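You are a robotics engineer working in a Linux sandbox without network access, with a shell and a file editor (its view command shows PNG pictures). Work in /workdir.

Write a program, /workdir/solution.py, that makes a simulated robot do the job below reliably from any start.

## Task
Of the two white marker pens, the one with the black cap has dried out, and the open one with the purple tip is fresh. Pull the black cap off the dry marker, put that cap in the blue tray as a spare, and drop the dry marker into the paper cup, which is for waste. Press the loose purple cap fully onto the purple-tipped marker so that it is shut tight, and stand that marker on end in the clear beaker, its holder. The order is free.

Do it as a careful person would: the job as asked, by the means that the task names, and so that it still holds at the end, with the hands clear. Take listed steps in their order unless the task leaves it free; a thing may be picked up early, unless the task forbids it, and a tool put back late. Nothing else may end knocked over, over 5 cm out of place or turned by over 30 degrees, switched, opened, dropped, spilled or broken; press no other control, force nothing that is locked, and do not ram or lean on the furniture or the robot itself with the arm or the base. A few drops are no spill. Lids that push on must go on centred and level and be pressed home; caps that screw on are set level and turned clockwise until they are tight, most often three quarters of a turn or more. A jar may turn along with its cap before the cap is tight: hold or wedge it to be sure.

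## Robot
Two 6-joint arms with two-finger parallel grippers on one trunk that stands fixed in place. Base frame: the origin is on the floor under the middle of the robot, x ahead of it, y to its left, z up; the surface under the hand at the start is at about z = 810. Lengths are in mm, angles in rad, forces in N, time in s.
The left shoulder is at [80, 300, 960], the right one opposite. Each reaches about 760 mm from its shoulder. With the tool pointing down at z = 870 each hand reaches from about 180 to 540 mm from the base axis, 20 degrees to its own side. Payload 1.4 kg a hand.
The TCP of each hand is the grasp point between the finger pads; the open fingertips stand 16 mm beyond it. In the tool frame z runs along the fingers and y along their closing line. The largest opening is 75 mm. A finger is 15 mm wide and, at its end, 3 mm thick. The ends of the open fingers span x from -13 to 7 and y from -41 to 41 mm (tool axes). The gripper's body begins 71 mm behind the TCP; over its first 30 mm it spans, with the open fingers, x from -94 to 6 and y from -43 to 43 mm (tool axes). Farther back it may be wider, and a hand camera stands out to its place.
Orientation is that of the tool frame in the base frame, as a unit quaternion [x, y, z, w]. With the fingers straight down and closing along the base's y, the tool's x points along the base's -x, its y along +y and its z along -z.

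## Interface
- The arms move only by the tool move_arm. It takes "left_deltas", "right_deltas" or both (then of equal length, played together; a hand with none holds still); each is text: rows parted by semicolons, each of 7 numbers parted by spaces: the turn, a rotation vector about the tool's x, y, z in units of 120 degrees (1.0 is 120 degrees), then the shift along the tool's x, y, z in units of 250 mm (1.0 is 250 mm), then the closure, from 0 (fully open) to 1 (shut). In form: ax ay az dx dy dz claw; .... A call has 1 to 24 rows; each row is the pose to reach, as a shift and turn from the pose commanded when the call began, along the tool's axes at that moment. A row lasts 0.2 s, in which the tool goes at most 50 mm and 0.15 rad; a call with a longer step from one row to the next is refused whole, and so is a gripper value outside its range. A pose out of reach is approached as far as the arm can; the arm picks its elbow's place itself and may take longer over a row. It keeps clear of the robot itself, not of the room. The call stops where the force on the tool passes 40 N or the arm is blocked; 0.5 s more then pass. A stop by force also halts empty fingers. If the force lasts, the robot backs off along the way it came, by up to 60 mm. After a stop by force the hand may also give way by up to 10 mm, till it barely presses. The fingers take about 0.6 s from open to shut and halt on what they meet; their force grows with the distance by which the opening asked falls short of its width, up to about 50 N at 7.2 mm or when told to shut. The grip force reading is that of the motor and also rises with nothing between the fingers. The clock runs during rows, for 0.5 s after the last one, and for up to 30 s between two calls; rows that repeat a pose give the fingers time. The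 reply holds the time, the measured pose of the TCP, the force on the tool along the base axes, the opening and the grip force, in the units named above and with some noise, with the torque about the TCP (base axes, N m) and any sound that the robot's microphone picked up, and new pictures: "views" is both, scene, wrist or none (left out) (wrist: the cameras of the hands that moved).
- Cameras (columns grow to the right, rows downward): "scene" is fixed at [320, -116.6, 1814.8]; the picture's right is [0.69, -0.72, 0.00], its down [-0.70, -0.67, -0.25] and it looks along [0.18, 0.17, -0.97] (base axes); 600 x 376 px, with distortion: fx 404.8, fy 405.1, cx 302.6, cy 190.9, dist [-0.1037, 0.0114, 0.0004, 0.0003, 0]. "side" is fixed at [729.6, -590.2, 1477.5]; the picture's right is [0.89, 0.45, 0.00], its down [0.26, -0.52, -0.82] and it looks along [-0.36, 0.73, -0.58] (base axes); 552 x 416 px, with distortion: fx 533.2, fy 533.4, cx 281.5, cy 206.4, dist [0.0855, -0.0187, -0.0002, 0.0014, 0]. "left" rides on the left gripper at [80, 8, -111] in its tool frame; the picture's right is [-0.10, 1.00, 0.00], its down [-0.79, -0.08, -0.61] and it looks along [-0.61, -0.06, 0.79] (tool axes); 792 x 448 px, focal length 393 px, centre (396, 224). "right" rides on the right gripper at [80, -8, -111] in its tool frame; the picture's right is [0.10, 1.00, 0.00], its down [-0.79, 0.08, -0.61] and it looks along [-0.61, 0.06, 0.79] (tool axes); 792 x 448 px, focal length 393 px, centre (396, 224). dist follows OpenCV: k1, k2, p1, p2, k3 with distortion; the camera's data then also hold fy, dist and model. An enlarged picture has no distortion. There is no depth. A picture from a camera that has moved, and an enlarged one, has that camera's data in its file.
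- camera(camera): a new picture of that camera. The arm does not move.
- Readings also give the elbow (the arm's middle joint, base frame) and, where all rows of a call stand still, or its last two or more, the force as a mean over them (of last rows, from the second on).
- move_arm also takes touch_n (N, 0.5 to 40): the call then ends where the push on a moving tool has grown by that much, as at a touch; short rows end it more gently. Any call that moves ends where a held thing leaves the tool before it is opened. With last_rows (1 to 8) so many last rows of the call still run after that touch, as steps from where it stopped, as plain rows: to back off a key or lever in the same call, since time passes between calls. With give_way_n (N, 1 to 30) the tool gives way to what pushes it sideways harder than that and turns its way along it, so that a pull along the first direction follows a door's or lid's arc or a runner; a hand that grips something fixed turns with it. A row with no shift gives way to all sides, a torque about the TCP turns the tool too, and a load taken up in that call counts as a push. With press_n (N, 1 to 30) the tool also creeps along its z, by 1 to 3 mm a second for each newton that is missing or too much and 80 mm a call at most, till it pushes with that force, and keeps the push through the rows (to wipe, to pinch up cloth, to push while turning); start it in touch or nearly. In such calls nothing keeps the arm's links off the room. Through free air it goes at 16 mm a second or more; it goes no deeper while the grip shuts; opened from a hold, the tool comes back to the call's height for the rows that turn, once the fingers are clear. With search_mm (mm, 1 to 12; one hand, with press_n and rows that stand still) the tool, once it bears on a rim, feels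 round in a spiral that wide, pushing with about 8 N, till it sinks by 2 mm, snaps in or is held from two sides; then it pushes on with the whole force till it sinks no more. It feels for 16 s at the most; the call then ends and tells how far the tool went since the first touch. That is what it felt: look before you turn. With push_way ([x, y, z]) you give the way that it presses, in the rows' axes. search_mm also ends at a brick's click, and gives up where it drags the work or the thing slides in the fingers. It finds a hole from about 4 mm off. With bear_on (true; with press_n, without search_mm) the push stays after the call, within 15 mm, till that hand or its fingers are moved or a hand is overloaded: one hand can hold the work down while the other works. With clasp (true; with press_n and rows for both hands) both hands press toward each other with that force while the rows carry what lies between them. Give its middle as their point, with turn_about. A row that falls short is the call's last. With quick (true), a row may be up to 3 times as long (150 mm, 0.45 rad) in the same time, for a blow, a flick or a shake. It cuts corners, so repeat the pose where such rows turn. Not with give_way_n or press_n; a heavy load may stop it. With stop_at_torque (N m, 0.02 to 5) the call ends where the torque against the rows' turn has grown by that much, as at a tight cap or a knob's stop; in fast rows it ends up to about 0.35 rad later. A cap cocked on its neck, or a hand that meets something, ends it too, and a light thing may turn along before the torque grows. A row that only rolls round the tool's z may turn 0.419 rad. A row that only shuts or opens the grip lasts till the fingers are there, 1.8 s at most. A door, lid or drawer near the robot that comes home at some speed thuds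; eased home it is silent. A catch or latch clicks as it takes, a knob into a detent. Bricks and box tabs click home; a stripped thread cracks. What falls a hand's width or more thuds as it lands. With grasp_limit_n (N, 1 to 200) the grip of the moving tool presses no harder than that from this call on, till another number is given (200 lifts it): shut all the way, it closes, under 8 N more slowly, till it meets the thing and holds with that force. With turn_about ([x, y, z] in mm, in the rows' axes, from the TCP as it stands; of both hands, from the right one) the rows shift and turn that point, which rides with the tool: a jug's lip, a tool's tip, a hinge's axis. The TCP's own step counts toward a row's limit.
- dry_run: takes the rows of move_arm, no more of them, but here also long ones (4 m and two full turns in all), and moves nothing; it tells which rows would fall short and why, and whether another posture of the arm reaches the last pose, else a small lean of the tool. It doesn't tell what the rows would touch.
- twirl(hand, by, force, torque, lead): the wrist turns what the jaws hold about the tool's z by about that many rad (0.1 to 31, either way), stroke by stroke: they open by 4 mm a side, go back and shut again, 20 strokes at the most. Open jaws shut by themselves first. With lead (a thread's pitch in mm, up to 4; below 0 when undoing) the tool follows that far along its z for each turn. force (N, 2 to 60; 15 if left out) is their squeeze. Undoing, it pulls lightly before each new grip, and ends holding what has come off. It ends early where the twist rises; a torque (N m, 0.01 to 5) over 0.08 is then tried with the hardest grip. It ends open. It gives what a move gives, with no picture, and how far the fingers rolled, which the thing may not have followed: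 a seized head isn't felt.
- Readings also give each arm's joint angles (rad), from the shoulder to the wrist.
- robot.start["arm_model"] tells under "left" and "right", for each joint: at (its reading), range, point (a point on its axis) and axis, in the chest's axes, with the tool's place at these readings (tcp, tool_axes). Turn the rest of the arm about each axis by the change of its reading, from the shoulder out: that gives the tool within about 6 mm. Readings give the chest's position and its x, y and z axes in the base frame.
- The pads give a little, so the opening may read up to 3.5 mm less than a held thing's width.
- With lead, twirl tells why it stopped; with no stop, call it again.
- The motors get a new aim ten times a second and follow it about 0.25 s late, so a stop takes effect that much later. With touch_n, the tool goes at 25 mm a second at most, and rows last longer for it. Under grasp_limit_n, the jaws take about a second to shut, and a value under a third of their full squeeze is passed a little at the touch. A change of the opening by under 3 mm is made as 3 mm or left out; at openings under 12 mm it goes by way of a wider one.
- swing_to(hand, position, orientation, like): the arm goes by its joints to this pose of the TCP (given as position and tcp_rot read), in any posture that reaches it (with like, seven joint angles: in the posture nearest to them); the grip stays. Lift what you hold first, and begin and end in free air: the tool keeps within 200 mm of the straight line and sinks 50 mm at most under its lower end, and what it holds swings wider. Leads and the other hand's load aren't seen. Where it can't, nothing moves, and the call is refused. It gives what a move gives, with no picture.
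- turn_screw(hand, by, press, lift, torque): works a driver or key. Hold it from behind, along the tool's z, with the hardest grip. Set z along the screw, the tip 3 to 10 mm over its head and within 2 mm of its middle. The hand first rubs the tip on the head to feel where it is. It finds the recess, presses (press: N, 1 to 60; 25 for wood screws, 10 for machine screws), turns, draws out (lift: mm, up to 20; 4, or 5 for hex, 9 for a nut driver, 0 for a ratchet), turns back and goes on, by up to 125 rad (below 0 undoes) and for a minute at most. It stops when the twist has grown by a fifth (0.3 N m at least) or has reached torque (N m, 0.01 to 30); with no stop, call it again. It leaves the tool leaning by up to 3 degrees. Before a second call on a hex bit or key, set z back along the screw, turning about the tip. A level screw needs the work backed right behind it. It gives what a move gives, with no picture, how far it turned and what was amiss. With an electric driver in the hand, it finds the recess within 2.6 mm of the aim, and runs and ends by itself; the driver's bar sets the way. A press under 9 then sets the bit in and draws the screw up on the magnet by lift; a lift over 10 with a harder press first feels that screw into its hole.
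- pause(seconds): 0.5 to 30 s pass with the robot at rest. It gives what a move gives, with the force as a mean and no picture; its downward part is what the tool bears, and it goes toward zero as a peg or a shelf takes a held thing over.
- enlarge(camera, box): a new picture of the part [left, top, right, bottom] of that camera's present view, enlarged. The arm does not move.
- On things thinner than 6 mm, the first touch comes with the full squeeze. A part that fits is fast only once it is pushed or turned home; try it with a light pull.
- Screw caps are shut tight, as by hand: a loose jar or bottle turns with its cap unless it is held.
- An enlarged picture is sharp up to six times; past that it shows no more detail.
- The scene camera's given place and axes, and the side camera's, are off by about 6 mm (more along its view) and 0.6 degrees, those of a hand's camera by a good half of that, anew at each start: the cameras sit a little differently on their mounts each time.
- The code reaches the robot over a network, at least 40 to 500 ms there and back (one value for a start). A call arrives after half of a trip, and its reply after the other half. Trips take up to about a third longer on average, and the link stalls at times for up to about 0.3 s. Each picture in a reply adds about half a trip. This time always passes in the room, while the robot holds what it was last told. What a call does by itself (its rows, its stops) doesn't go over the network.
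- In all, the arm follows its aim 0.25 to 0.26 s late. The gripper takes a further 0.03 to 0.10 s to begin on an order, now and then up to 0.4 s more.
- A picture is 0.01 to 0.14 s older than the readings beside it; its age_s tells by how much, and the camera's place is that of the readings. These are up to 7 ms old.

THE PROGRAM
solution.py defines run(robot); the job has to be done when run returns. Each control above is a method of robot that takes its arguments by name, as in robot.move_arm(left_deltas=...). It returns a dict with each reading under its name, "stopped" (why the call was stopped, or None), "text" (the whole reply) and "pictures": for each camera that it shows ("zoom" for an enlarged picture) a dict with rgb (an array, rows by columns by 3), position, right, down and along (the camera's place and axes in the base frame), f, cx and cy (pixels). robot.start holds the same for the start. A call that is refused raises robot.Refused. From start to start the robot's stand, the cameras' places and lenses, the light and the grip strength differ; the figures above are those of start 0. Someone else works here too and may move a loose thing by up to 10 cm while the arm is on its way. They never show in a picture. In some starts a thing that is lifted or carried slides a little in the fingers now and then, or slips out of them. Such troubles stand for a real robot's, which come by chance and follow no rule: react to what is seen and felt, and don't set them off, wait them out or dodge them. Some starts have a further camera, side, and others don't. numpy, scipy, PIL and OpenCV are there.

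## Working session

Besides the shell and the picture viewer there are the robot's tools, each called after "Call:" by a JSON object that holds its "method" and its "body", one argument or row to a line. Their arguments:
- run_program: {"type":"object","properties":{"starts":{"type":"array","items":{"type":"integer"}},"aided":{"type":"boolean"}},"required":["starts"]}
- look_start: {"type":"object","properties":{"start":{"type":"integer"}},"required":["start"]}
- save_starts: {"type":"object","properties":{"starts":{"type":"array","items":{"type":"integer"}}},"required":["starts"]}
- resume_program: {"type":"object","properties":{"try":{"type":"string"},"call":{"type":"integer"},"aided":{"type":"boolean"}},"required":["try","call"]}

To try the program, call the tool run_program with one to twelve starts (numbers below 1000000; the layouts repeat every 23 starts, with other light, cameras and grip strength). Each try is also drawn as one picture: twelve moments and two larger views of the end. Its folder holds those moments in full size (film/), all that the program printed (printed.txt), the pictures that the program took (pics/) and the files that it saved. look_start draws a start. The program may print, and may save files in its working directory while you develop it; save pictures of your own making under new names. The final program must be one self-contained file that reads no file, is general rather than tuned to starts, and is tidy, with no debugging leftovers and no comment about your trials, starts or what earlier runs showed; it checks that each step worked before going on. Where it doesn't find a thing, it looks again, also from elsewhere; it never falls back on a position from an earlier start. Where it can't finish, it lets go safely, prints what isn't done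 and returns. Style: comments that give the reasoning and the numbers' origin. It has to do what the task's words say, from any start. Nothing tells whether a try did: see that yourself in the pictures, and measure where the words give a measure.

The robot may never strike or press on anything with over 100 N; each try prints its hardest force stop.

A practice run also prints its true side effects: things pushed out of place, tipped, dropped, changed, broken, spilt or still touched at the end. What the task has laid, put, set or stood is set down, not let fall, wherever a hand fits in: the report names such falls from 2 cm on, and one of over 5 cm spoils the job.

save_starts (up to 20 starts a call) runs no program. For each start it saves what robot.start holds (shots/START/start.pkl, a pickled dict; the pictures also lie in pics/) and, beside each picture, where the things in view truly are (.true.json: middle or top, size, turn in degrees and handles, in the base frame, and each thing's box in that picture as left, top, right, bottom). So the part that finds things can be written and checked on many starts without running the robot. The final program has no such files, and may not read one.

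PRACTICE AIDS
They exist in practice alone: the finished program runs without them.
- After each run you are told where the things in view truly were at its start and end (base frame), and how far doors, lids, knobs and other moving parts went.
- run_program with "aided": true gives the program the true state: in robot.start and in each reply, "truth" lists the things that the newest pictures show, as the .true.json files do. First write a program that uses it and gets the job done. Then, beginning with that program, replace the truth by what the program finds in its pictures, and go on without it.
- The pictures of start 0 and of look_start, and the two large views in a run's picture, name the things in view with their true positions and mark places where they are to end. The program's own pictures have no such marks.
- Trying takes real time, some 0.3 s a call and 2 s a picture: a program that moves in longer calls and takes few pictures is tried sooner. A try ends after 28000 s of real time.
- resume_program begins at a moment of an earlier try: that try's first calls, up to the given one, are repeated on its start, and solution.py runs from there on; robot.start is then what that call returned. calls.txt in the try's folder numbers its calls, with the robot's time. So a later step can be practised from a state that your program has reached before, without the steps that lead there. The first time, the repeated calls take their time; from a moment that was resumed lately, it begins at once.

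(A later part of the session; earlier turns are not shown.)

Call:
{"method": "run_program", "body": {
  "starts": [156,157,158,159,160,161,162,163,164,165,166,167]
}}

```text
start 156: the program ran to its end; ended at 439 s after 263 calls; force stops 0; side effects: none; picture: runs/055_start156/film.png
truly, at the start (base frame, mm): marker middle [420.0, 161.0, 819.0], turned 0.0 degrees; paper cup middle [570.0, 110.0, 866.0], turned 0.0 degrees; marker middle [450.0, -89.0, 819.0], turned 0.0 degrees; beaker middle [510.0, -170.0, 875.0], turned 0.0 degrees; experiment module middle [540.0, -390.0, 860.0], turned 0.0 degrees; first desk right drawer middle [492.0, -230.0, 691.0], slid to 0.0 (shut 0.0, open 320.0); marker cap middle [420.0, 108.0, 819.0], turned 0.0 degrees; parts tray middle [500.0, 430.0, 845.0], turned 90.0 degrees; marker cap middle [410.0, 70.0, 831.0], turned 0.0 degrees; first desk left drawer middle [492.0, 370.0, 691.0], slid to 0.0 (shut 0.0, open 320.0); first power console direct voltage knob middle [701.0, -280.0, 930.0], turned to 0.0 degrees (shut 0.0, open 240.0); first power console direct current switch middle [705.0, -180.0, 910.0], turned to -7.0 degrees (shut -7.0, open 7.0); first power console voltage knob middle [701.0, 330.0, 925.0], turned to -0.0 degrees (shut 0.0, open 228.0)
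truly, at the end (base frame, mm): marker middle [579.0, 120.0, 871.0], turned -25.0 degrees; paper cup middle [569.0, 109.0, 866.0], turned 0.0 degrees; marker middle [511.0, -164.0, 873.0], turned 72.0 degrees; beaker middle [510.0, -170.0, 875.0], turned 0.0 degrees; parts tray middle [500.0, 430.0, 845.0], turned 90.0 degrees; marker cap middle [503.0, 438.0, 823.0], turned 90.0 degrees; experiment module middle [540.0, -390.0, 860.0], turned 0.0 degrees; first desk left drawer middle [492.0, 370.0, 691.0], slid to 0.0 (shut 0.0, open 320.0)
truly, parts that move: first desk right drawer slides from 0 (shut) to 320 (open) mm: 0 at the start, 0 to 0 on the way, 0 at the end; first desk left drawer slides from 0 (shut) to 320 (open) mm: 0 at the start, 0 to 0 on the way, 0 at the end; first power console direct voltage knob turns from 0 (shut) to 240 (open) degrees: 0 at the start, 0 to 0 on the way, 0 at the end; first power console direct current switch turns from -7 (shut) to 7 (open) degrees: -7 at the start, -7 to -7 on the way, -7 at the end; first power console voltage knob turns from 0 (shut) to 228 (open) degrees: -0 at the start, -0 to -0 on the way, -0 at the end; first voltmeter input switch turns from -7 (shut) to 7 (open) degrees: -7 at the start, -7 to -7 on the way, -7 at the end; first reverse contactor plunger slides from 0 (shut) to 5 (open) mm: -0 at the start, -0 to -0 on the way, -0 at the end; first contactor module stop button slides from 0 (shut) to 3 (open) mm: -0 at the start, -0 to -0 on the way, -0 at the end
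The purple marker is in the beaker.
The black cap is in the tray.
The black marker is in the cup.

start 157: the program ran to its end; ended at 609 s after 318 calls; force stops 0; side effects: none; picture: runs/055_start157/film.png
truly, at the start (base frame, mm): marker middle [420.0, 161.0, 819.0], turned 0.0 degrees; paper cup middle [570.0, 110.0, 866.0], turned 0.0 degrees; marker middle [450.0, -89.0, 819.0], turned 0.0 degrees; beaker middle [510.0, -170.0, 875.0], turned 0.0 degrees; experiment module middle [540.0, -390.0, 860.0], turned 0.0 degrees; first desk right drawer middle [492.0, -230.0, 691.0], slid to 0.0 (shut 0.0, open 320.0); marker cap middle [420.0, 108.0, 819.0], turned 0.0 degrees; parts tray middle [500.0, 430.0, 845.0], turned 90.0 degrees; marker cap middle [410.0, 70.0, 831.0], turned 0.0 degrees; first desk left drawer middle [492.0, 370.0, 691.0], slid to 0.0 (shut 0.0, open 320.0); first power console direct voltage knob middle [701.0, -280.0, 930.0], turned to 0.0 degrees (shut 0.0, open 240.0); first power console direct current switch middle [705.0, -180.0, 910.0], turned to -7.0 degrees (shut -7.0, open 7.0); first power console voltage knob middle [701.0, 330.0, 925.0], turned to -0.0 degrees (shut 0.0, open 228.0)
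truly, at the end (base frame, mm): marker middle [582.0, 121.0, 872.0], turned -10.0 degrees; paper cup middle [569.0, 110.0, 866.0], turned 0.0 degrees; marker middle [523.0, -155.0, 873.0], turned -63.0 degrees; beaker middle [510.0, -170.0, 875.0], turned 0.0 degrees; marker cap middle [492.0, 427.0, 823.0], turned 1.0 degrees; parts tray middle [500.0, 430.0, 845.0], turned 90.0 degrees; experiment module middle [540.0, -390.0, 860.0], turned 0.0 degrees; first desk left drawer middle [492.0, 370.0, 691.0], slid to 0.0 (shut 0.0, open 320.0)
truly, parts that move: first desk right drawer slides from 0 (shut) to 320 (open) mm: 0 at the start, 0 to 0 on the way, 0 at the end; first desk left drawer slides from 0 (shut) to 320 (open) mm: 0 at the start, 0 to 0 on the way, 0 at the end; first power console direct voltage knob turns from 0 (shut) to 240 (open) degrees: 0 at the start, 0 to 0 on the way, 0 at the end; first power console direct current switch turns from -7 (shut) to 7 (open) degrees: -7 at the start, -7 to -7 on the way, -7 at the end; first power console voltage knob turns from 0 (shut) to 228 (open) degrees: -0 at the start, -0 to -0 on the way, -0 at the end; first voltmeter input switch turns from -7 (shut) to 7 (open) degrees: -7 at the start, -7 to -7 on the way, -7 at the end; first power console start button slides from 0 (shut) to 3 (open) mm: -0 at the start, -0 to -0 on the way, -0 at the end; first resistance box tens knob turns from 0 (shut) to 270 (open) degrees: 0 at the start, 0 to 0 on the way, 0 at the end
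Setback: the black marker slipped out of the fingers
The purple marker is in the beaker.
The black cap is in the tray.
The black marker is in the cup.

start 158: the program ran to its end; ended at 513 s after 268 calls; force stops 0; side effects: none; picture: runs/055_start158/film.png
truly, at the start (base frame, mm): marker middle [420.0, 161.0, 819.0], turned 0.0 degrees; paper cup middle [570.0, 110.0, 866.0], turned 0.0 degrees; marker middle [450.0, -89.0, 819.0], turned 0.0 degrees; beaker middle [510.0, -170.0, 875.0], turned 0.0 degrees; experiment module middle [540.0, -390.0, 860.0], turned 0.0 degrees; first desk right drawer middle [492.0, -230.0, 691.0], slid to 0.0 (shut 0.0, open 320.0); marker cap middle [420.0, 108.0, 819.0], turned 0.0 degrees; parts tray middle [500.0, 430.0, 845.0], turned 90.0 degrees; marker cap middle [410.0, 70.0, 831.0], turned 0.0 degrees; first desk left drawer middle [492.0, 370.0, 691.0], slid to 0.0 (shut 0.0, open 320.0); first power console direct voltage knob middle [701.0, -280.0, 930.0], turned to 0.0 degrees (shut 0.0, open 240.0); first power console direct current switch middle [705.0, -180.0, 910.0], turned to -7.0 degrees (shut -7.0, open 7.0); first power console voltage knob middle [701.0, 330.0, 925.0], turned to -0.0 degrees (shut 0.0, open 228.0)
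truly, at the end (base frame, mm): marker middle [576.0, 124.0, 872.0], turned -4.0 degrees; paper cup middle [571.0, 109.0, 866.0], turned 0.0 degrees; marker middle [510.0, -171.0, 873.0], turned -41.0 degrees; beaker middle [510.0, -170.0, 875.0], turned 0.0 degrees; parts tray middle [500.0, 430.0, 845.0], turned 90.0 degrees; marker cap middle [499.0, 430.0, 823.0], turned 179.0 degrees; experiment module middle [540.0, -390.0, 860.0], turned 0.0 degrees; fuse holder middle [409.0, -347.0, 680.0], turned -90.0 degrees; first desk left drawer middle [492.0, 370.0, 691.0], slid to 0.0 (shut 0.0, open 320.0)
truly, parts that move: first desk right drawer slides from 0 (shut) to 320 (open) mm: 0 at the start, 0 to 0 on the way, 0 at the end; first desk left drawer slides from 0 (shut) to 320 (open) mm: 0 at the start, 0 to 0 on the way, 0 at the end; first power console direct voltage knob turns from 0 (shut) to 240 (open) degrees: 0 at the start, 0 to 0 on the way, 0 at the end; first power console direct current switch turns from -7 (shut) to 7 (open) degrees: -7 at the start, -7 to -7 on the way, -7 at the end; first power console voltage knob turns from 0 (shut) to 228 (open) degrees: -0 at the start, -0 to -0 on the way, -0 at the end; first power console start button slides from 0 (shut) to 3 (open) mm: -0 at the start, -0 to -0 on the way, -0 at the end; first reverse contactor plunger slides from 0 (shut) to 5 (open) mm: -0 at the start, -0 to -0 on the way, -0 at the end; first contactor module stop button slides from 0 (shut) to 3 (open) mm: -0 at the start, -0 to -0 on the way, -0 at the end
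The purple marker is in the beaker.
The black cap is in the tray.
The black marker is in the cup.

start 159: the program ran to its end; ended at 532 s after 267 calls; force stops 0; side effects: none; picture: runs/055_start159/film.png
truly, at the start (base frame, mm): marker middle [420.0, 161.0, 819.0], turned 0.0 degrees; paper cup middle [570.0, 110.0, 866.0], turned 0.0 degrees; marker middle [450.0, -89.0, 819.0], turned 0.0 degrees; beaker middle [510.0, -170.0, 875.0], turned 0.0 degrees; experiment module middle [540.0, -390.0, 860.0], turned 0.0 degrees; first desk right drawer middle [492.0, -230.0, 691.0], slid to 0.0 (shut 0.0, open 320.0); marker cap middle [420.0, 108.0, 819.0], turned 0.0 degrees; parts tray middle [500.0, 430.0, 845.0], turned 90.0 degrees; marker cap middle [410.0, 70.0, 831.0], turned 0.0 degrees; first desk left drawer middle [492.0, 370.0, 691.0], slid to 0.0 (shut 0.0, open 320.0); first power console direct voltage knob middle [701.0, -280.0, 930.0], turned to 0.0 degrees (shut 0.0, open 240.0); first power console direct current switch middle [705.0, -180.0, 910.0], turned to -7.0 degrees (shut -7.0, open 7.0); first power console voltage knob middle [701.0, 330.0, 925.0], turned to -0.0 degrees (shut 0.0, open 228.0)
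truly, at the end (base frame, mm): marker middle [577.0, 123.0, 871.0], turned -12.0 degrees; paper cup middle [569.0, 109.0, 866.0], turned 0.0 degrees; marker middle [506.0, -167.0, 873.0], turned -41.0 degrees; beaker middle [510.0, -170.0, 875.0], turned 0.0 degrees; parts tray middle [500.0, 430.0, 845.0], turned 90.0 degrees; marker cap middle [496.0, 424.0, 823.0], turned -180.0 degrees; experiment module middle [540.0, -390.0, 860.0], turned 0.0 degrees; first desk left drawer middle [492.0, 370.0, 691.0], slid to 0.0 (shut 0.0, open 320.0)
truly, parts that move: first desk right drawer slides from 0 (shut) to 320 (open) mm: 0 at the start, 0 to 0 on the way, 0 at the end; first desk left drawer slides from 0 (shut) to 320 (open) mm: 0 at the start, 0 to 0 on the way, 0 at the end; first power console direct voltage knob turns from 0 (shut) to 240 (open) degrees: 0 at the start, 0 to 0 on the way, 0 at the end; first power console direct current switch turns from -7 (shut) to 7 (open) degrees: -7 at the start, -7 to -7 on the way, -7 at the end; first power console voltage knob turns from 0 (shut) to 228 (open) degrees: -0 at the start, -0 to -0 on the way, -0 at the end; first voltmeter input switch turns from -7 (shut) to 7 (open) degrees: -7 at the start, -7 to -7 on the way, -7 at the end; first power console start button slides from 0 (shut) to 3 (open) mm: -0 at the start, -0 to -0 on the way, -0 at the end; first power console stop button slides from 0 (shut) to 3 (open) mm: -0 at the start, -0 to -0 on the way, -0 at the end
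The purple marker is in the beaker.
The black cap is in the tray.
The black marker is in the cup.

start 160: the program ran to its end; ended at 465 s after 268 calls; force stops 0; side effects: none; picture: runs/055_start160/film.png
truly, at the start (base frame, mm): marker middle [370.0, 161.0, 819.0], turned 0.0 degrees; paper cup middle [520.0, 110.0, 866.0], turned 0.0 degrees; marker middle [400.0, -89.0, 819.0], turned 0.0 degrees; beaker middle [460.0, -170.0, 875.0], turned 0.0 degrees; parts tray middle [450.0, 430.0, 845.0], turned 90.0 degrees; experiment module middle [490.0, -390.0, 860.0], turned 0.0 degrees; marker cap middle [370.0, 108.0, 819.0], turned 0.0 degrees; first desk left drawer middle [442.0, 370.0, 691.0], slid to 0.0 (shut 0.0, open 320.0); marker cap middle [360.0, 70.0, 831.0], turned 0.0 degrees; first desk right drawer middle [442.0, -230.0, 691.0], slid to 0.0 (shut 0.0, open 320.0); first power console voltage knob middle [651.0, 330.0, 925.0], turned to -0.0 degrees (shut 0.0, open 228.0); first power console start button middle [655.0, 522.0, 890.0], slid to -0.0 (shut 0.0, open 3.0); first power console direct voltage knob middle [651.0, -280.0, 930.0], turned to 0.0 degrees (shut 0.0, open 240.0); first power console direct current switch middle [655.0, -180.0, 910.0], turned to -7.0 degrees (shut -7.0, open 7.0); first power console stop button middle [655.0, 580.0, 890.0], slid to -0.0 (shut 0.0, open 3.0); first contactor module stop button middle [694.0, 317.0, 1215.0], slid to -0.0 (shut 0.0, open 3.0)
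truly, at the end (base frame, mm): marker middle [544.0, 140.0, 872.0], turned -70.0 degrees; paper cup middle [561.0, 144.0, 866.0], turned 0.0 degrees; marker middle [458.0, -169.0, 873.0], turned -71.0 degrees; beaker middle [460.0, -170.0, 875.0], turned 0.0 degrees; parts tray middle [450.0, 430.0, 845.0], turned 90.0 degrees; marker cap middle [447.0, 419.0, 823.0], turned 180.0 degrees; experiment module middle [490.0, -390.0, 860.0], turned 0.0 degrees; first desk left drawer middle [442.0, 370.0, 691.0], slid to 0.0 (shut 0.0, open 320.0); marker cap middle [458.0, -169.0, 926.0], turned -42.0 degrees
truly, parts that move: first desk left drawer slides from 0 (shut) to 320 (open) mm: 0 at the start, 0 to 0 on the way, 0 at the end; first desk right drawer slides from 0 (shut) to 320 (open) mm: 0 at the start, 0 to 0 on the way, 0 at the end; first power console voltage knob turns from 0 (shut) to 228 (open) degrees: -0 at the start, -0 to -0 on the way, -0 at the end; first power console start button slides from 0 (shut) to 3 (open) mm: -0 at the start, -0 to -0 on the way, -0 at the end; first power console direct voltage knob turns from 0 (shut) to 240 (open) degrees: 0 at the start, 0 to 0 on the way, 0 at the end; first power console direct current switch turns from -7 (shut) to 7 (open) degrees: -7 at the start, -7 to -7 on the way, -7 at the end; first power console stop button slides from 0 (shut) to 3 (open) mm: -0 at the start, -0 to -0 on the way, -0 at the end; first contactor module stop button slides from 0 (shut) to 3 (open) mm: -0 at the start, -0 to -0 on the way, -0 at the end
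The purple marker is in the beaker.
The black cap is in the tray.
The black marker is in the cup.

start 161: the program ran to its end; ended at 472 s after 281 calls; force stops 0; side effects: none; picture: runs/055_start161/film.png
truly, at the start (base frame, mm): marker middle [470.0, 161.0, 819.0], turned 0.0 degrees; paper cup middle [620.0, 110.0, 866.0], turned 0.0 degrees; marker middle [500.0, -89.0, 819.0], turned 0.0 degrees; beaker middle [560.0, -170.0, 875.0], turned 0.0 degrees; parts tray middle [550.0, 430.0, 845.0], turned 90.0 degrees; experiment module middle [590.0, -390.0, 860.0], turned 0.0 degrees; marker cap middle [470.0, 108.0, 819.0], turned 0.0 degrees; marker cap middle [460.0, 70.0, 831.0], turned 0.0 degrees; first desk right drawer middle [542.0, -230.0, 691.0], slid to 0.0 (shut 0.0, open 320.0); first desk left drawer middle [542.0, 370.0, 691.0], slid to 0.0 (shut 0.0, open 320.0); first power console voltage knob middle [751.0, 330.0, 925.0], turned to -0.0 degrees (shut 0.0, open 228.0); first power console direct voltage knob middle [751.0, -280.0, 930.0], turned to 0.0 degrees (shut 0.0, open 240.0); first power console direct current switch middle [755.0, -180.0, 910.0], turned to -7.0 degrees (shut -7.0, open 7.0); first power console start button middle [755.0, 522.0, 890.0], slid to -0.0 (shut 0.0, open 3.0)
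truly, at the end (base frame, mm): marker middle [632.0, 123.0, 872.0], turned -16.0 degrees; paper cup middle [619.0, 109.0, 866.0], turned 0.0 degrees; marker middle [562.0, -165.0, 873.0], turned -20.0 degrees; beaker middle [560.0, -170.0, 875.0], turned 0.0 degrees; parts tray middle [550.0, 430.0, 845.0], turned 90.0 degrees; marker cap middle [553.0, 436.0, 823.0], turned 90.0 degrees; fuse holder middle [459.0, -347.0, 680.0], turned -90.0 degrees; experiment module middle [590.0, -390.0, 860.0], turned 0.0 degrees
truly, parts that move: first desk right drawer slides from 0 (shut) to 320 (open) mm: 0 at the start, 0 to 0 on the way, 0 at the end; first desk left drawer slides from 0 (shut) to 320 (open) mm: 0 at the start, 0 to 0 on the way, 0 at the end; first power console voltage knob turns from 0 (shut) to 228 (open) degrees: -0 at the start, -0 to -0 on the way, -0 at the end; first power console direct voltage knob turns from 0 (shut) to 240 (open) degrees: 0 at the start, 0 to 0 on the way, 0 at the end; first power console direct current switch turns from -7 (shut) to 7 (open) degrees: -7 at the start, -7 to -7 on the way, -7 at the end; first power console start button slides from 0 (shut) to 3 (open) mm: -0 at the start, -0 to -0 on the way, -0 at the end; first reverse contactor plunger slides from 0 (shut) to 5 (open) mm: -0 at the start, -0 to -0 on the way, -0 at the end; first contactor module stop button slides from 0 (shut) to 3 (open) mm: -0 at the start, -0 to -0 on the way, -0 at the end
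The purple marker is in the beaker.
The black cap is in the tray.
The black marker is in the cup.

start 162: the program ran to its end; ended at 490 s after 281 calls; force stops 0; side effects: none; picture: runs/055_start162/film.png
truly, at the start (base frame, mm): marker middle [420.0, 111.0, 819.0], turned 0.0 degrees; paper cup middle [570.0, 60.0, 866.0], turned 0.0 degrees; marker middle [450.0, -139.0, 819.0], turned 0.0 degrees; beaker middle [510.0, -220.0, 875.0], turned 0.0 degrees; parts tray middle [500.0, 380.0, 845.0], turned 90.0 degrees; terminal strip middle [411.0, -280.0, 671.0], turned -86.0 degrees; first desk right drawer middle [492.0, -280.0, 691.0], slid to 0.0 (shut 0.0, open 320.0); first desk left drawer middle [492.0, 320.0, 691.0], slid to 0.0 (shut 0.0, open 320.0); experiment module middle [540.0, -440.0, 860.0], turned 0.0 degrees; marker cap middle [420.0, 58.0, 819.0], turned 0.0 degrees; marker cap middle [410.0, 20.0, 831.0], turned 0.0 degrees; first power console voltage knob middle [701.0, 280.0, 925.0], turned to -0.0 degrees (shut 0.0, open 228.0); first power console direct voltage knob middle [701.0, -330.0, 930.0], turned to 0.0 degrees (shut 0.0, open 240.0); first power console direct current switch middle [705.0, -230.0, 910.0], turned to -7.0 degrees (shut -7.0, open 7.0); first power console start button middle [705.0, 472.0, 890.0], slid to -0.0 (shut 0.0, open 3.0)
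truly, at the end (base frame, mm): marker middle [581.0, 73.0, 872.0], turned -30.0 degrees; paper cup middle [569.0, 60.0, 866.0], turned 0.0 degrees; marker middle [514.0, -218.0, 873.0], turned -14.0 degrees; beaker middle [510.0, -220.0, 875.0], turned 0.0 degrees; marker cap middle [478.0, 376.0, 823.0], turned 90.0 degrees; parts tray middle [500.0, 379.0, 845.0], turned 90.0 degrees; fuse holder middle [409.0, -397.0, 680.0], turned -90.0 degrees; experiment module middle [540.0, -440.0, 860.0], turned 0.0 degrees
truly, parts that move: first desk right drawer slides from 0 (shut) to 320 (open) mm: 0 at the start, 0 to 0 on the way, 0 at the end; first desk left drawer slides from 0 (shut) to 320 (open) mm: 0 at the start, 0 to 0 on the way, 0 at the end; first power console voltage knob turns from 0 (shut) to 228 (open) degrees: -0 at the start, -0 to -0 on the way, -0 at the end; first power console direct voltage knob turns from 0 (shut) to 240 (open) degrees: 0 at the start, 0 to 0 on the way, 0 at the end; first power console direct current switch turns from -7 (shut) to 7 (open) degrees: -7 at the start, -7 to -7 on the way, -7 at the end; first power console start button slides from 0 (shut) to 3 (open) mm: -0 at the start, -0 to -0 on the way, -0 at the end; first reverse contactor plunger slides from 0 (shut) to 5 (open) mm: -0 at the start, -0 to -0 on the way, -0 at the end; first power console stop button slides from 0 (shut) to 3 (open) mm: -0 at the start, -0 to -0 on the way, -0 at the end
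The purple marker is in the beaker.
The black cap is in the tray.
The black marker is in the cup.

start 163: the program ran to its end; ended at 514 s after 278 calls; force stops 0; side effects: none; picture: runs/055_start163/film.png
truly, at the start (base frame, mm): marker middle [420.0, 161.0, 819.0], turned 0.0 degrees; paper cup middle [570.0, 110.0, 866.0], turned 0.0 degrees; marker middle [450.0, -89.0, 819.0], turned 0.0 degrees; beaker middle [510.0, -170.0, 875.0], turned 0.0 degrees; experiment module middle [540.0, -390.0, 860.0], turned 0.0 degrees; first desk right drawer middle [492.0, -230.0, 691.0], slid to 0.0 (shut 0.0, open 320.0); marker cap middle [420.0, 108.0, 819.0], turned 0.0 degrees; parts tray middle [500.0, 430.0, 845.0], turned 90.0 degrees; marker cap middle [410.0, 70.0, 831.0], turned 0.0 degrees; first desk left drawer middle [492.0, 370.0, 691.0], slid to 0.0 (shut 0.0, open 320.0); first power console direct voltage knob middle [701.0, -280.0, 930.0], turned to 0.0 degrees (shut 0.0, open 240.0); first power console direct current switch middle [705.0, -180.0, 910.0], turned to -7.0 degrees (shut -7.0, open 7.0); first power console voltage knob middle [701.0, 330.0, 925.0], turned to -0.0 degrees (shut 0.0, open 228.0)
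truly, at the end (base frame, mm): marker middle [571.0, 112.0, 867.0], turned -58.0 degrees; paper cup middle [569.0, 108.0, 866.0], turned 0.0 degrees; marker middle [513.0, -157.0, 873.0], turned -15.0 degrees; beaker middle [510.0, -170.0, 875.0], turned 0.0 degrees; marker cap middle [493.0, 433.0, 823.0], turned 91.0 degrees; parts tray middle [500.0, 430.0, 845.0], turned 90.0 degrees; experiment module middle [540.0, -390.0, 860.0], turned 0.0 degrees; fuse holder middle [409.0, -347.0, 680.0], turned -90.0 degrees; first desk left drawer middle [492.0, 370.0, 691.0], slid to 0.0 (shut 0.0, open 320.0)
truly, parts that move: first desk right drawer slides from 0 (shut) to 320 (open) mm: 0 at the start, 0 to 0 on the way, 0 at the end; first desk left drawer slides from 0 (shut) to 320 (open) mm: 0 at the start, 0 to 0 on the way, 0 at the end; first power console direct voltage knob turns from 0 (shut) to 240 (open) degrees: 0 at the start, 0 to 0 on the way, 0 at the end; first power console direct current switch turns from -7 (shut) to 7 (open) degrees: -7 at the start, -7 to -7 on the way, -7 at the end; first power console voltage knob turns from 0 (shut) to 228 (open) degrees: -0 at the start, -0 to -0 on the way, -0 at the end; first power console start button slides from 0 (shut) to 3 (open) mm: -0 at the start, -0 to -0 on the way, -0 at the end; first reverse contactor plunger slides from 0 (shut) to 5 (open) mm: -0 at the start, -0 to -0 on the way, -0 at the end; first contactor module stop button slides from 0 (shut) to 3 (open) mm: -0 at the start, -0 to -0 on the way, -0 at the end
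The purple marker is in the beaker.
The black cap is in the tray.
The black marker is in the cup.

start 164: the program ran to its end; ended at 510 s after 271 calls; force stops 0; side effects: none; picture: runs/055_start164/film.png
truly, at the start (base frame, mm): marker middle [470.0, 161.0, 819.0], turned 0.0 degrees; paper cup middle [620.0, 110.0, 866.0], turned 0.0 degrees; marker middle [500.0, -89.0, 819.0], turned 0.0 degrees; beaker middle [560.0, -170.0, 875.0], turned 0.0 degrees; parts tray middle [550.0, 430.0, 845.0], turned 90.0 degrees; experiment module middle [590.0, -390.0, 860.0], turned 0.0 degrees; marker cap middle [470.0, 108.0, 819.0], turned 0.0 degrees; marker cap middle [460.0, 70.0, 831.0], turned 0.0 degrees; first desk right drawer middle [542.0, -230.0, 691.0], slid to 0.0 (shut 0.0, open 320.0); first desk left drawer middle [542.0, 370.0, 691.0], slid to 0.0 (shut 0.0, open 320.0); first power console direct voltage knob middle [751.0, -280.0, 930.0], turned to 0.0 degrees (shut 0.0, open 240.0); first power console voltage knob middle [751.0, 330.0, 925.0], turned to -0.0 degrees (shut 0.0, open 228.0); first power console direct current switch middle [755.0, -180.0, 910.0], turned to -7.0 degrees (shut -7.0, open 7.0); first power console start button middle [755.0, 522.0, 890.0], slid to -0.0 (shut 0.0, open 3.0)
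truly, at the end (base frame, mm): marker middle [631.0, 121.0, 872.0], turned -30.0 degrees; paper cup middle [620.0, 109.0, 866.0], turned 0.0 degrees; marker middle [551.0, -172.0, 873.0], turned -88.0 degrees; beaker middle [560.0, -170.0, 875.0], turned 0.0 degrees; parts tray middle [550.0, 430.0, 845.0], turned 90.0 degrees; marker cap middle [554.0, 436.0, 823.0], turned 90.0 degrees; fuse holder middle [459.0, -347.0, 680.0], turned -90.0 degrees; experiment module middle [590.0, -390.0, 860.0], turned 0.0 degrees
truly, parts that move: first desk right drawer slides from 0 (shut) to 320 (open) mm: 0 at the start, 0 to 0 on the way, 0 at the end; first desk left drawer slides from 0 (shut) to 320 (open) mm: 0 at the start, 0 to 0 on the way, 0 at the end; first power console direct voltage knob turns from 0 (shut) to 240 (open) degrees: 0 at the start, 0 to 0 on the way, 0 at the end; first power console voltage knob turns from 0 (shut) to 228 (open) degrees: -0 at the start, -0 to -0 on the way, -0 at the end; first power console direct current switch turns from -7 (shut) to 7 (open) degrees: -7 at the start, -7 to -7 on the way, -7 at the end; first power console start button slides from 0 (shut) to 3 (open) mm: -0 at the start, -0 to -0 on the way, -0 at the end; first contactor module stop button slides from 0 (shut) to 3 (open) mm: -0 at the start, -0 to -0 on the way, -0 at the end; first reverse contactor plunger slides from 0 (shut) to 5 (open) mm: -0 at the start, -0 to -0 on the way, -0 at the end
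The purple marker is in the beaker.
The black cap is in the tray.
The black marker is in the cup.

start 165: the program ran to its end; ended at 439 s after 279 calls; force stops 0; side effects: none; picture: runs/055_start165/film.png
truly, at the start (base frame, mm): marker middle [420.0, 111.0, 819.0], turned 0.0 degrees; paper cup middle [570.0, 60.0, 866.0], turned 0.0 degrees; marker middle [450.0, -139.0, 819.0], turned 0.0 degrees; beaker middle [510.0, -220.0, 875.0], turned 0.0 degrees; parts tray middle [500.0, 380.0, 845.0], turned 90.0 degrees; first desk left drawer middle [492.0, 320.0, 691.0], slid to 0.0 (shut 0.0, open 320.0); first desk right drawer middle [492.0, -280.0, 691.0], slid to 0.0 (shut 0.0, open 320.0); experiment module middle [540.0, -440.0, 860.0], turned 0.0 degrees; marker cap middle [420.0, 58.0, 819.0], turned 0.0 degrees; marker cap middle [410.0, 20.0, 831.0], turned 0.0 degrees; first power console voltage knob middle [701.0, 280.0, 925.0], turned to -0.0 degrees (shut 0.0, open 228.0); first power console direct voltage knob middle [701.0, -330.0, 930.0], turned to 0.0 degrees (shut 0.0, open 240.0); first power console direct current switch middle [705.0, -230.0, 910.0], turned to -7.0 degrees (shut -7.0, open 7.0); first power console start button middle [705.0, 472.0, 890.0], slid to -0.0 (shut 0.0, open 3.0)
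truly, at the end (base frame, mm): marker middle [580.0, 72.0, 872.0], turned -9.0 degrees; paper cup middle [570.0, 59.0, 866.0], turned 0.0 degrees; marker middle [518.0, -209.0, 873.0], turned -83.0 degrees; beaker middle [510.0, -220.0, 875.0], turned 0.0 degrees; parts tray middle [500.0, 380.0, 845.0], turned 90.0 degrees; marker cap middle [495.0, 373.0, 823.0], turned -180.0 degrees; experiment module middle [540.0, -440.0, 860.0], turned 0.0 degrees; fuse holder middle [409.0, -397.0, 680.0], turned -90.0 degrees
truly, parts that move: first desk left drawer slides from 0 (shut) to 320 (open) mm: 0 at the start, 0 to 0 on the way, 0 at the end; first desk right drawer slides from 0 (shut) to 320 (open) mm: 0 at the start, 0 to 0 on the way, 0 at the end; first power console voltage knob turns from 0 (shut) to 228 (open) degrees: -0 at the start, -0 to -0 on the way, -0 at the end; first power console direct voltage knob turns from 0 (shut) to 240 (open) degrees: 0 at the start, 0 to 0 on the way, 0 at the end; first power console direct current switch turns from -7 (shut) to 7 (open) degrees: -7 at the start, -7 to -7 on the way, -7 at the end; first power console start button slides from 0 (shut) to 3 (open) mm: -0 at the start, -0 to -0 on the way, -0 at the end; first contactor module stop button slides from 0 (shut) to 3 (open) mm: -0 at the start, -0 to -0 on the way, -0 at the end; first contactor module reverse button slides from 0 (shut) to 3 (open) mm: -0 at the start, -0 to -0 on the way, -0 at the end
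The purple marker is in the beaker.
The black cap is in the tray.
The black marker is in the cup.

start 166: the program ran to its end; ended at 426 s after 271 calls; force stops 0; side effects: none; picture: runs/055_start166/film.png
truly, at the start (base frame, mm): marker middle [420.0, 161.0, 819.0], turned 0.0 degrees; paper cup middle [570.0, 110.0, 866.0], turned 0.0 degrees; marker middle [450.0, -89.0, 819.0], turned 0.0 degrees; beaker middle [510.0, -170.0, 875.0], turned 0.0 degrees; experiment module middle [540.0, -390.0, 860.0], turned 0.0 degrees; first desk right drawer middle [492.0, -230.0, 691.0], slid to 0.0 (shut 0.0, open 320.0); marker cap middle [420.0, 108.0, 819.0], turned 0.0 degrees; parts tray middle [500.0, 430.0, 845.0], turned 90.0 degrees; marker cap middle [410.0, 70.0, 831.0], turned 0.0 degrees; first desk left drawer middle [492.0, 370.0, 691.0], slid to 0.0 (shut 0.0, open 320.0); first power console direct voltage knob middle [701.0, -280.0, 930.0], turned to 0.0 degrees (shut 0.0, open 240.0); first power console direct current switch middle [705.0, -180.0, 910.0], turned to -7.0 degrees (shut -7.0, open 7.0); first power console voltage knob middle [701.0, 330.0, 925.0], turned to -0.0 degrees (shut 0.0, open 228.0)
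truly, at the end (base frame, mm): marker middle [559.0, 106.0, 871.0], turned -23.0 degrees; paper cup middle [572.0, 110.0, 866.0], turned 0.0 degrees; marker middle [518.0, -174.0, 873.0], turned -40.0 degrees; beaker middle [510.0, -170.0, 875.0], turned 0.0 degrees; marker cap middle [477.0, 431.0, 823.0], turned 90.0 degrees; parts tray middle [500.0, 430.0, 845.0], turned 90.0 degrees; experiment module middle [540.0, -390.0, 860.0], turned 0.0 degrees; fuse holder middle [409.0, -347.0, 680.0], turned -90.0 degrees; first desk left drawer middle [492.0, 370.0, 691.0], slid to 0.0 (shut 0.0, open 320.0)
truly, parts that move: first desk right drawer slides from 0 (shut) to 320 (open) mm: 0 at the start, 0 to 0 on the way, 0 at the end; first desk left drawer slides from 0 (shut) to 320 (open) mm: 0 at the start, 0 to 0 on the way, 0 at the end; first power console direct voltage knob turns from 0 (shut) to 240 (open) degrees: 0 at the start, 0 to 0 on the way, 0 at the end; first power console direct current switch turns from -7 (shut) to 7 (open) degrees: -7 at the start, -7 to -7 on the way, -7 at the end; first power console voltage knob turns from 0 (shut) to 228 (open) degrees: -0 at the start, -0 to -0 on the way, -0 at the end; first power console start button slides from 0 (shut) to 3 (open) mm: -0 at the start, -0 to -0 on the way, -0 at the end; first reverse contactor plunger slides from 0 (shut) to 5 (open) mm: -0 at the start, -0 to -0 on the way, -0 at the end; first contactor module stop button slides from 0 (shut) to 3 (open) mm: -0 at the start, -0 to -0 on the way, -0 at the end
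The purple marker is in the beaker.
The black cap is in the tray.
The black marker is in the cup.

start 167: the program ran to its end; ended at 441 s after 261 calls; force stops 0; side effects: none; picture: runs/055_start167/film.png
truly, at the start (base frame, mm): marker middle [470.0, 161.0, 819.0], turned 0.0 degrees; paper cup middle [620.0, 110.0, 866.0], turned 0.0 degrees; marker middle [500.0, -89.0, 819.0], turned 0.0 degrees; beaker middle [560.0, -170.0, 875.0], turned 0.0 degrees; parts tray middle [550.0, 430.0, 845.0], turned 90.0 degrees; experiment module middle [590.0, -390.0, 860.0], turned 0.0 degrees; marker cap middle [470.0, 108.0, 819.0], turned 0.0 degrees; marker cap middle [460.0, 70.0, 831.0], turned 0.0 degrees; first desk right drawer middle [542.0, -230.0, 691.0], slid to 0.0 (shut 0.0, open 320.0); first desk left drawer middle [542.0, 370.0, 691.0], slid to 0.0 (shut 0.0, open 320.0); first power console direct voltage knob middle [751.0, -280.0, 930.0], turned to 0.0 degrees (shut 0.0, open 240.0); first power console voltage knob middle [751.0, 330.0, 925.0], turned to -0.0 degrees (shut 0.0, open 228.0); first power console direct current switch middle [755.0, -180.0, 910.0], turned to -7.0 degrees (shut -7.0, open 7.0); first power console start button middle [755.0, 522.0, 890.0], slid to -0.0 (shut 0.0, open 3.0)
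truly, at the end (base frame, mm): marker middle [622.0, 128.0, 872.0], turned -23.0 degrees; paper cup middle [620.0, 109.0, 866.0], turned 0.0 degrees; marker middle [563.0, -160.0, 873.0], turned -96.0 degrees; beaker middle [560.0, -170.0, 875.0], turned 0.0 degrees; marker cap middle [543.0, 430.0, 823.0], turned 90.0 degrees; parts tray middle [550.0, 430.0, 845.0], turned 90.0 degrees; fuse holder middle [459.0, -347.0, 680.0], turned -90.0 degrees; experiment module middle [590.0, -390.0, 860.0], turned 0.0 degrees
truly, parts that move: first desk right drawer slides from 0 (shut) to 320 (open) mm: 0 at the start, 0 to 0 on the way, 0 at the end; first desk left drawer slides from 0 (shut) to 320 (open) mm: 0 at the start, 0 to 0 on the way, 0 at the end; first power console direct voltage knob turns from 0 (shut) to 240 (open) degrees: 0 at the start, 0 to 0 on the way, 0 at the end; first power console voltage knob turns from 0 (shut) to 228 (open) degrees: -0 at the start, -0 to -0 on the way, -0 at the end; first power console direct current switch turns from -7 (shut) to 7 (open) degrees: -7 at the start, -7 to -7 on the way, -7 at the end; first power console start button slides from 0 (shut) to 3 (open) mm: -0 at the start, -0 to -0 on the way, -0 at the end; first reverse contactor plunger slides from 0 (shut) to 5 (open) mm: -0 at the start, -0 to -0 on the way, -0 at the end; first power console stop button slides from 0 (shut) to 3 (open) mm: -0 at the start, -0 to -0 on the way, -0 at the end
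The purple marker is in the beaker.
The black cap is in the tray.
The black marker is in the cup.
```

```bash
cd /workdir && cat src/[a-z]*_*.py | cmp - solution.py && echo same; wc solution.py; ls runs | tail -15; for f in /tmp/l0.txt /tmp/l1.txt; do echo $f; grep -c "==" $f; grep "==" $f | grep -v "OK rounds [0-9]* \[\]"; done; cat /tmp/bash_jobs.1000/dd06460b449d/rc
```

```text
same
  2509  15668 127511 solution.py
054_start1
054_start14
054_start5
055_start156
055_start157
055_start158
055_start159
055_start160
055_start161
055_start162
055_start163
055_start164
055_start165
055_start166
055_start167
/tmp/l0.txt
187
== 1007 (-50, 0) OK rounds 12 ['RANGE'] ['MOVE cup [-57. -71.]'] 11s seen 100
== 1027 (-50, 0) OK rounds 18 ['Setback'] ['MOVE cup [-72. -31.]'] 28s seen 100 100 100
== 1158 (-100, 50) OK rounds 12 ['RANGE'] ['MOVE cup [-55. -53.]'] 11s seen 100 100
/tmp/l1.txt
141
== 175 (0, 0) OK rounds 10 ['RANGE'] ['SLIP black marker [459.  45.] [1.  0.3 0. ]'] 7s seen 100 0
== 176 (-50, -50) FAIL rounds 16 ['Setback'] ['SLIP purple cap [ 459. -280.] [-0.3 -0.9  0. ]'] 7s seen 100
== 180 (0, 0) FAIL rounds 16 ['Setback'] ['SLIP purple cap [ 497. -243.] [0.3 1.  0. ]'] 6s seen 100
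== 210 (0, 0) FAIL rounds 16 ['Setback'] ['SLIP purple cap [ 605. -209.] [-0.7 -0.7  0. ]'] 6s seen 100
== 219 (-100, 0) FAIL rounds 16 ['Setback'] ['SLIP purple cap [ 392. -204.] [ 1.  -0.1  0. ]'] 13s seen 100
== 231 (-50, -50) FAIL rounds 16 ['Setback'] ['SLIP purple cap [ 633. -234.] [-0.8  0.5  0. ]'] 8s seen 100
== 259 (-100, 0) FAIL rounds 16 ['Setback'] ['SLIP purple cap [ 448. -246.] [-0.5 -0.9  0. ]'] 9s seen 100
== 284 (-100, 0) FAIL rounds 16 ['Setback'] ['SLIP purple cap [ 412. -279.] [ 0.9 -0.5  0. ]'] 7s seen 100
== 288 (-100, 50) FAIL rounds 16 ['Setback'] ['SLIP purple cap [ 439. -209.] [0.9 0.5 0. ]'] 7s seen 100cat: /tmp/bash_jobs.1000/dd06460b449d/rc: No such file or directory
```

View /workdir/runs/055_start157/film.png

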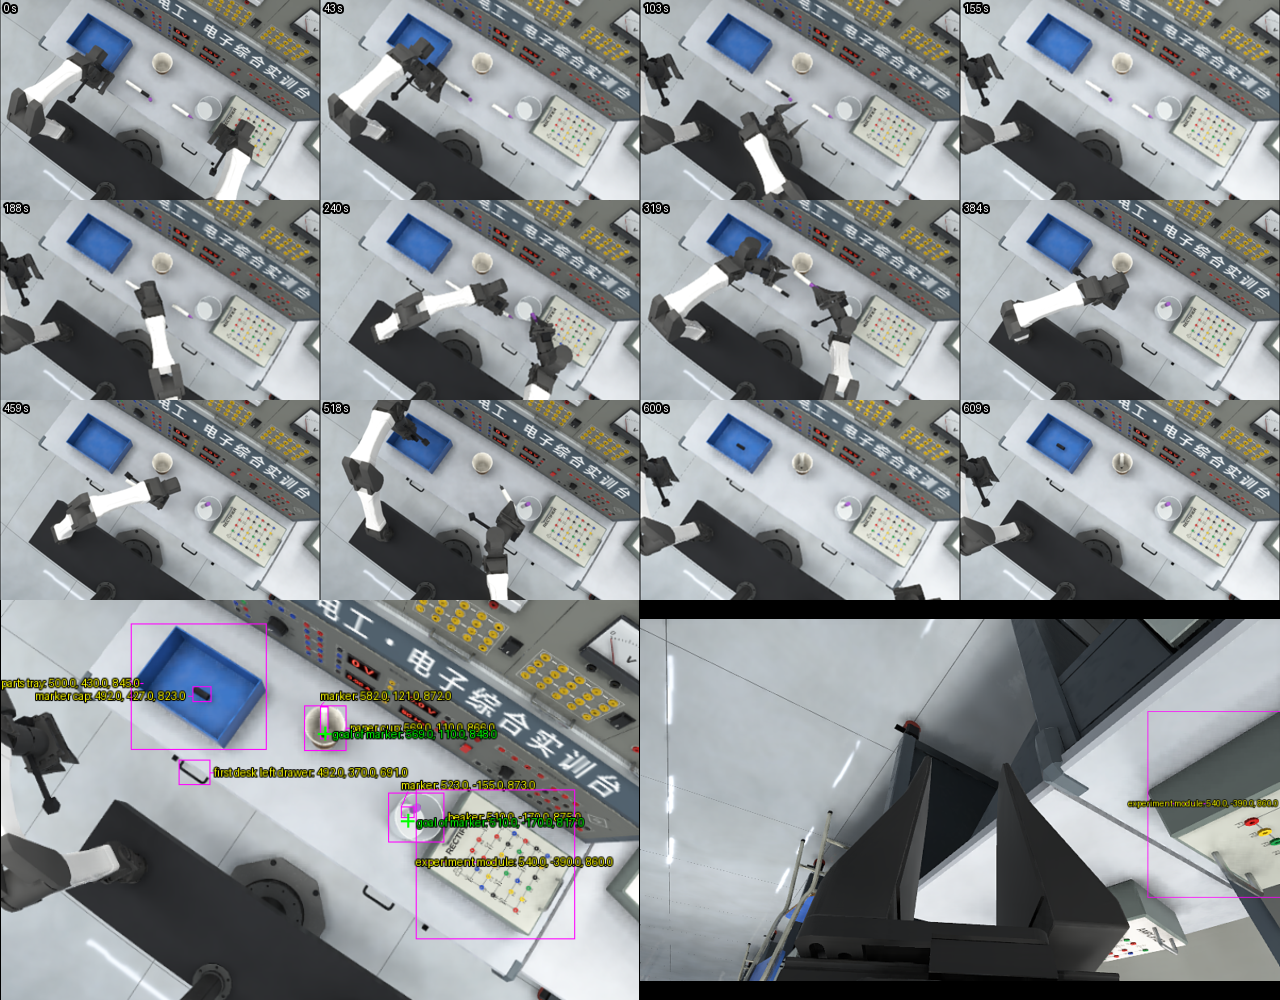

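View /workdir/runs/055_start160/film.png

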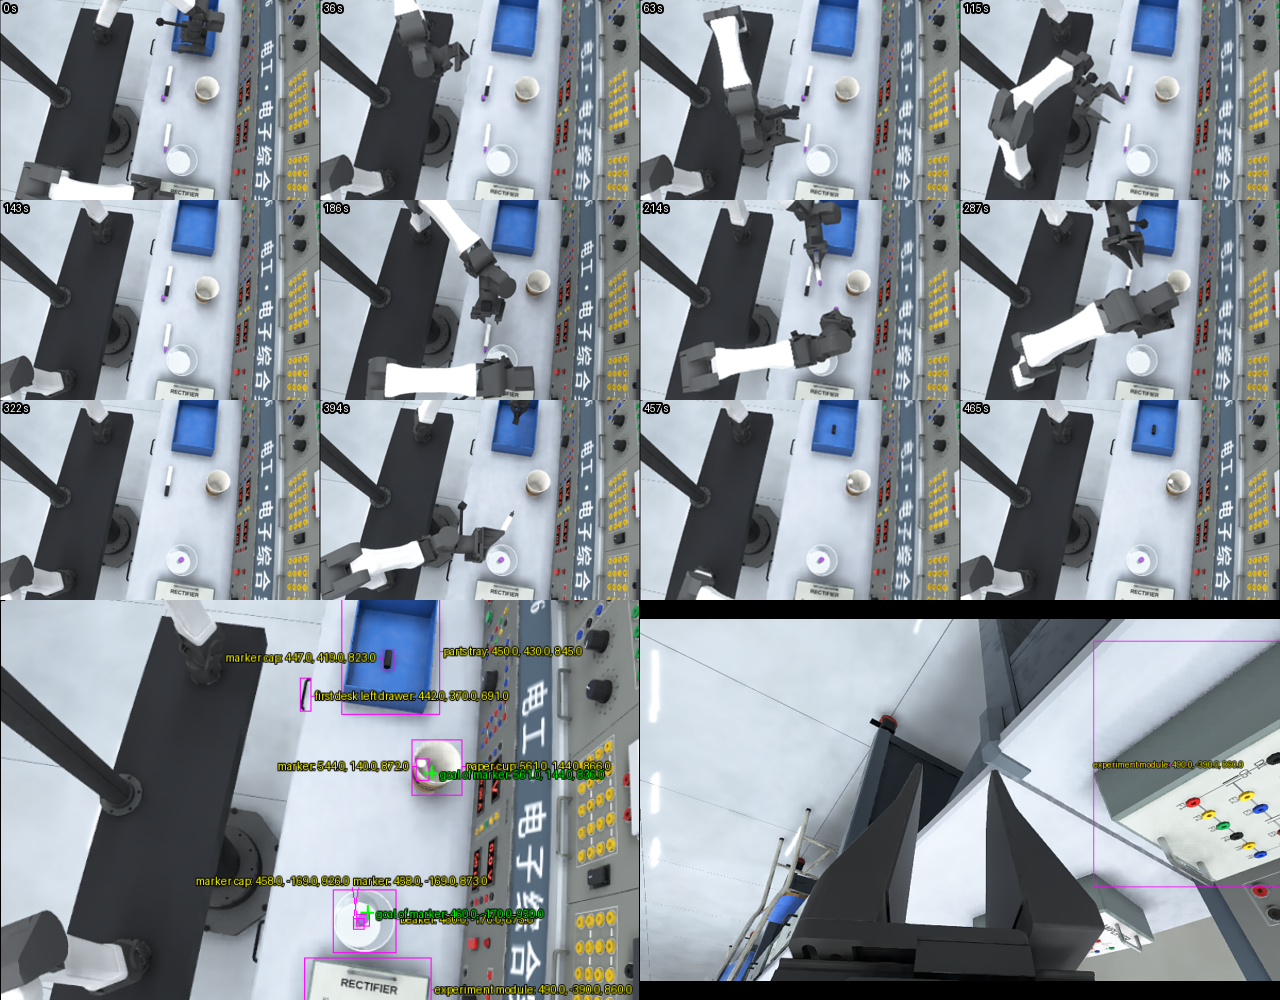

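```bash
cd /workdir && grep -n -i -E "truth|debug|dbg|imwrite|open\(|pickle|\.save|trial|earlier run|start [0-9]|TODO|XXX" solution.py; grep -n "print(" solution.py; grep -n "^import\|^from" solution.py; python3 -m pyflakes solution.py 2>/dev/null; for s in 157 160; do echo == $s; cat runs/055_start$s/printed.txt; done
```

```text
2226:            coupling.press(min(force, 25))        # in case the trial pull has eased it
2470:            print('Setback:', setback)
2505:            print(f'The {name} is in the {home}.' if name in self.done else f'NOT DONE: the {name} is not seen in the {home}.')
5:import contextlib
6:import copy
7:import functools
8:import heapq
9:import itertools
10:import math
11:from collections import Counter, namedtuple
13:import cv2
14:import numpy as np
15:from scipy import ndimage
16:from scipy.spatial.distance import cdist
17:from scipy.spatial.transform import Rotation
== 157
Setback: the black marker slipped out of the fingers
The purple marker is in the beaker.
The black cap is in the tray.
The black marker is in the cup.
== 160
The purple marker is in the beaker.
The black cap is in the tray.
The black marker is in the cup.
```

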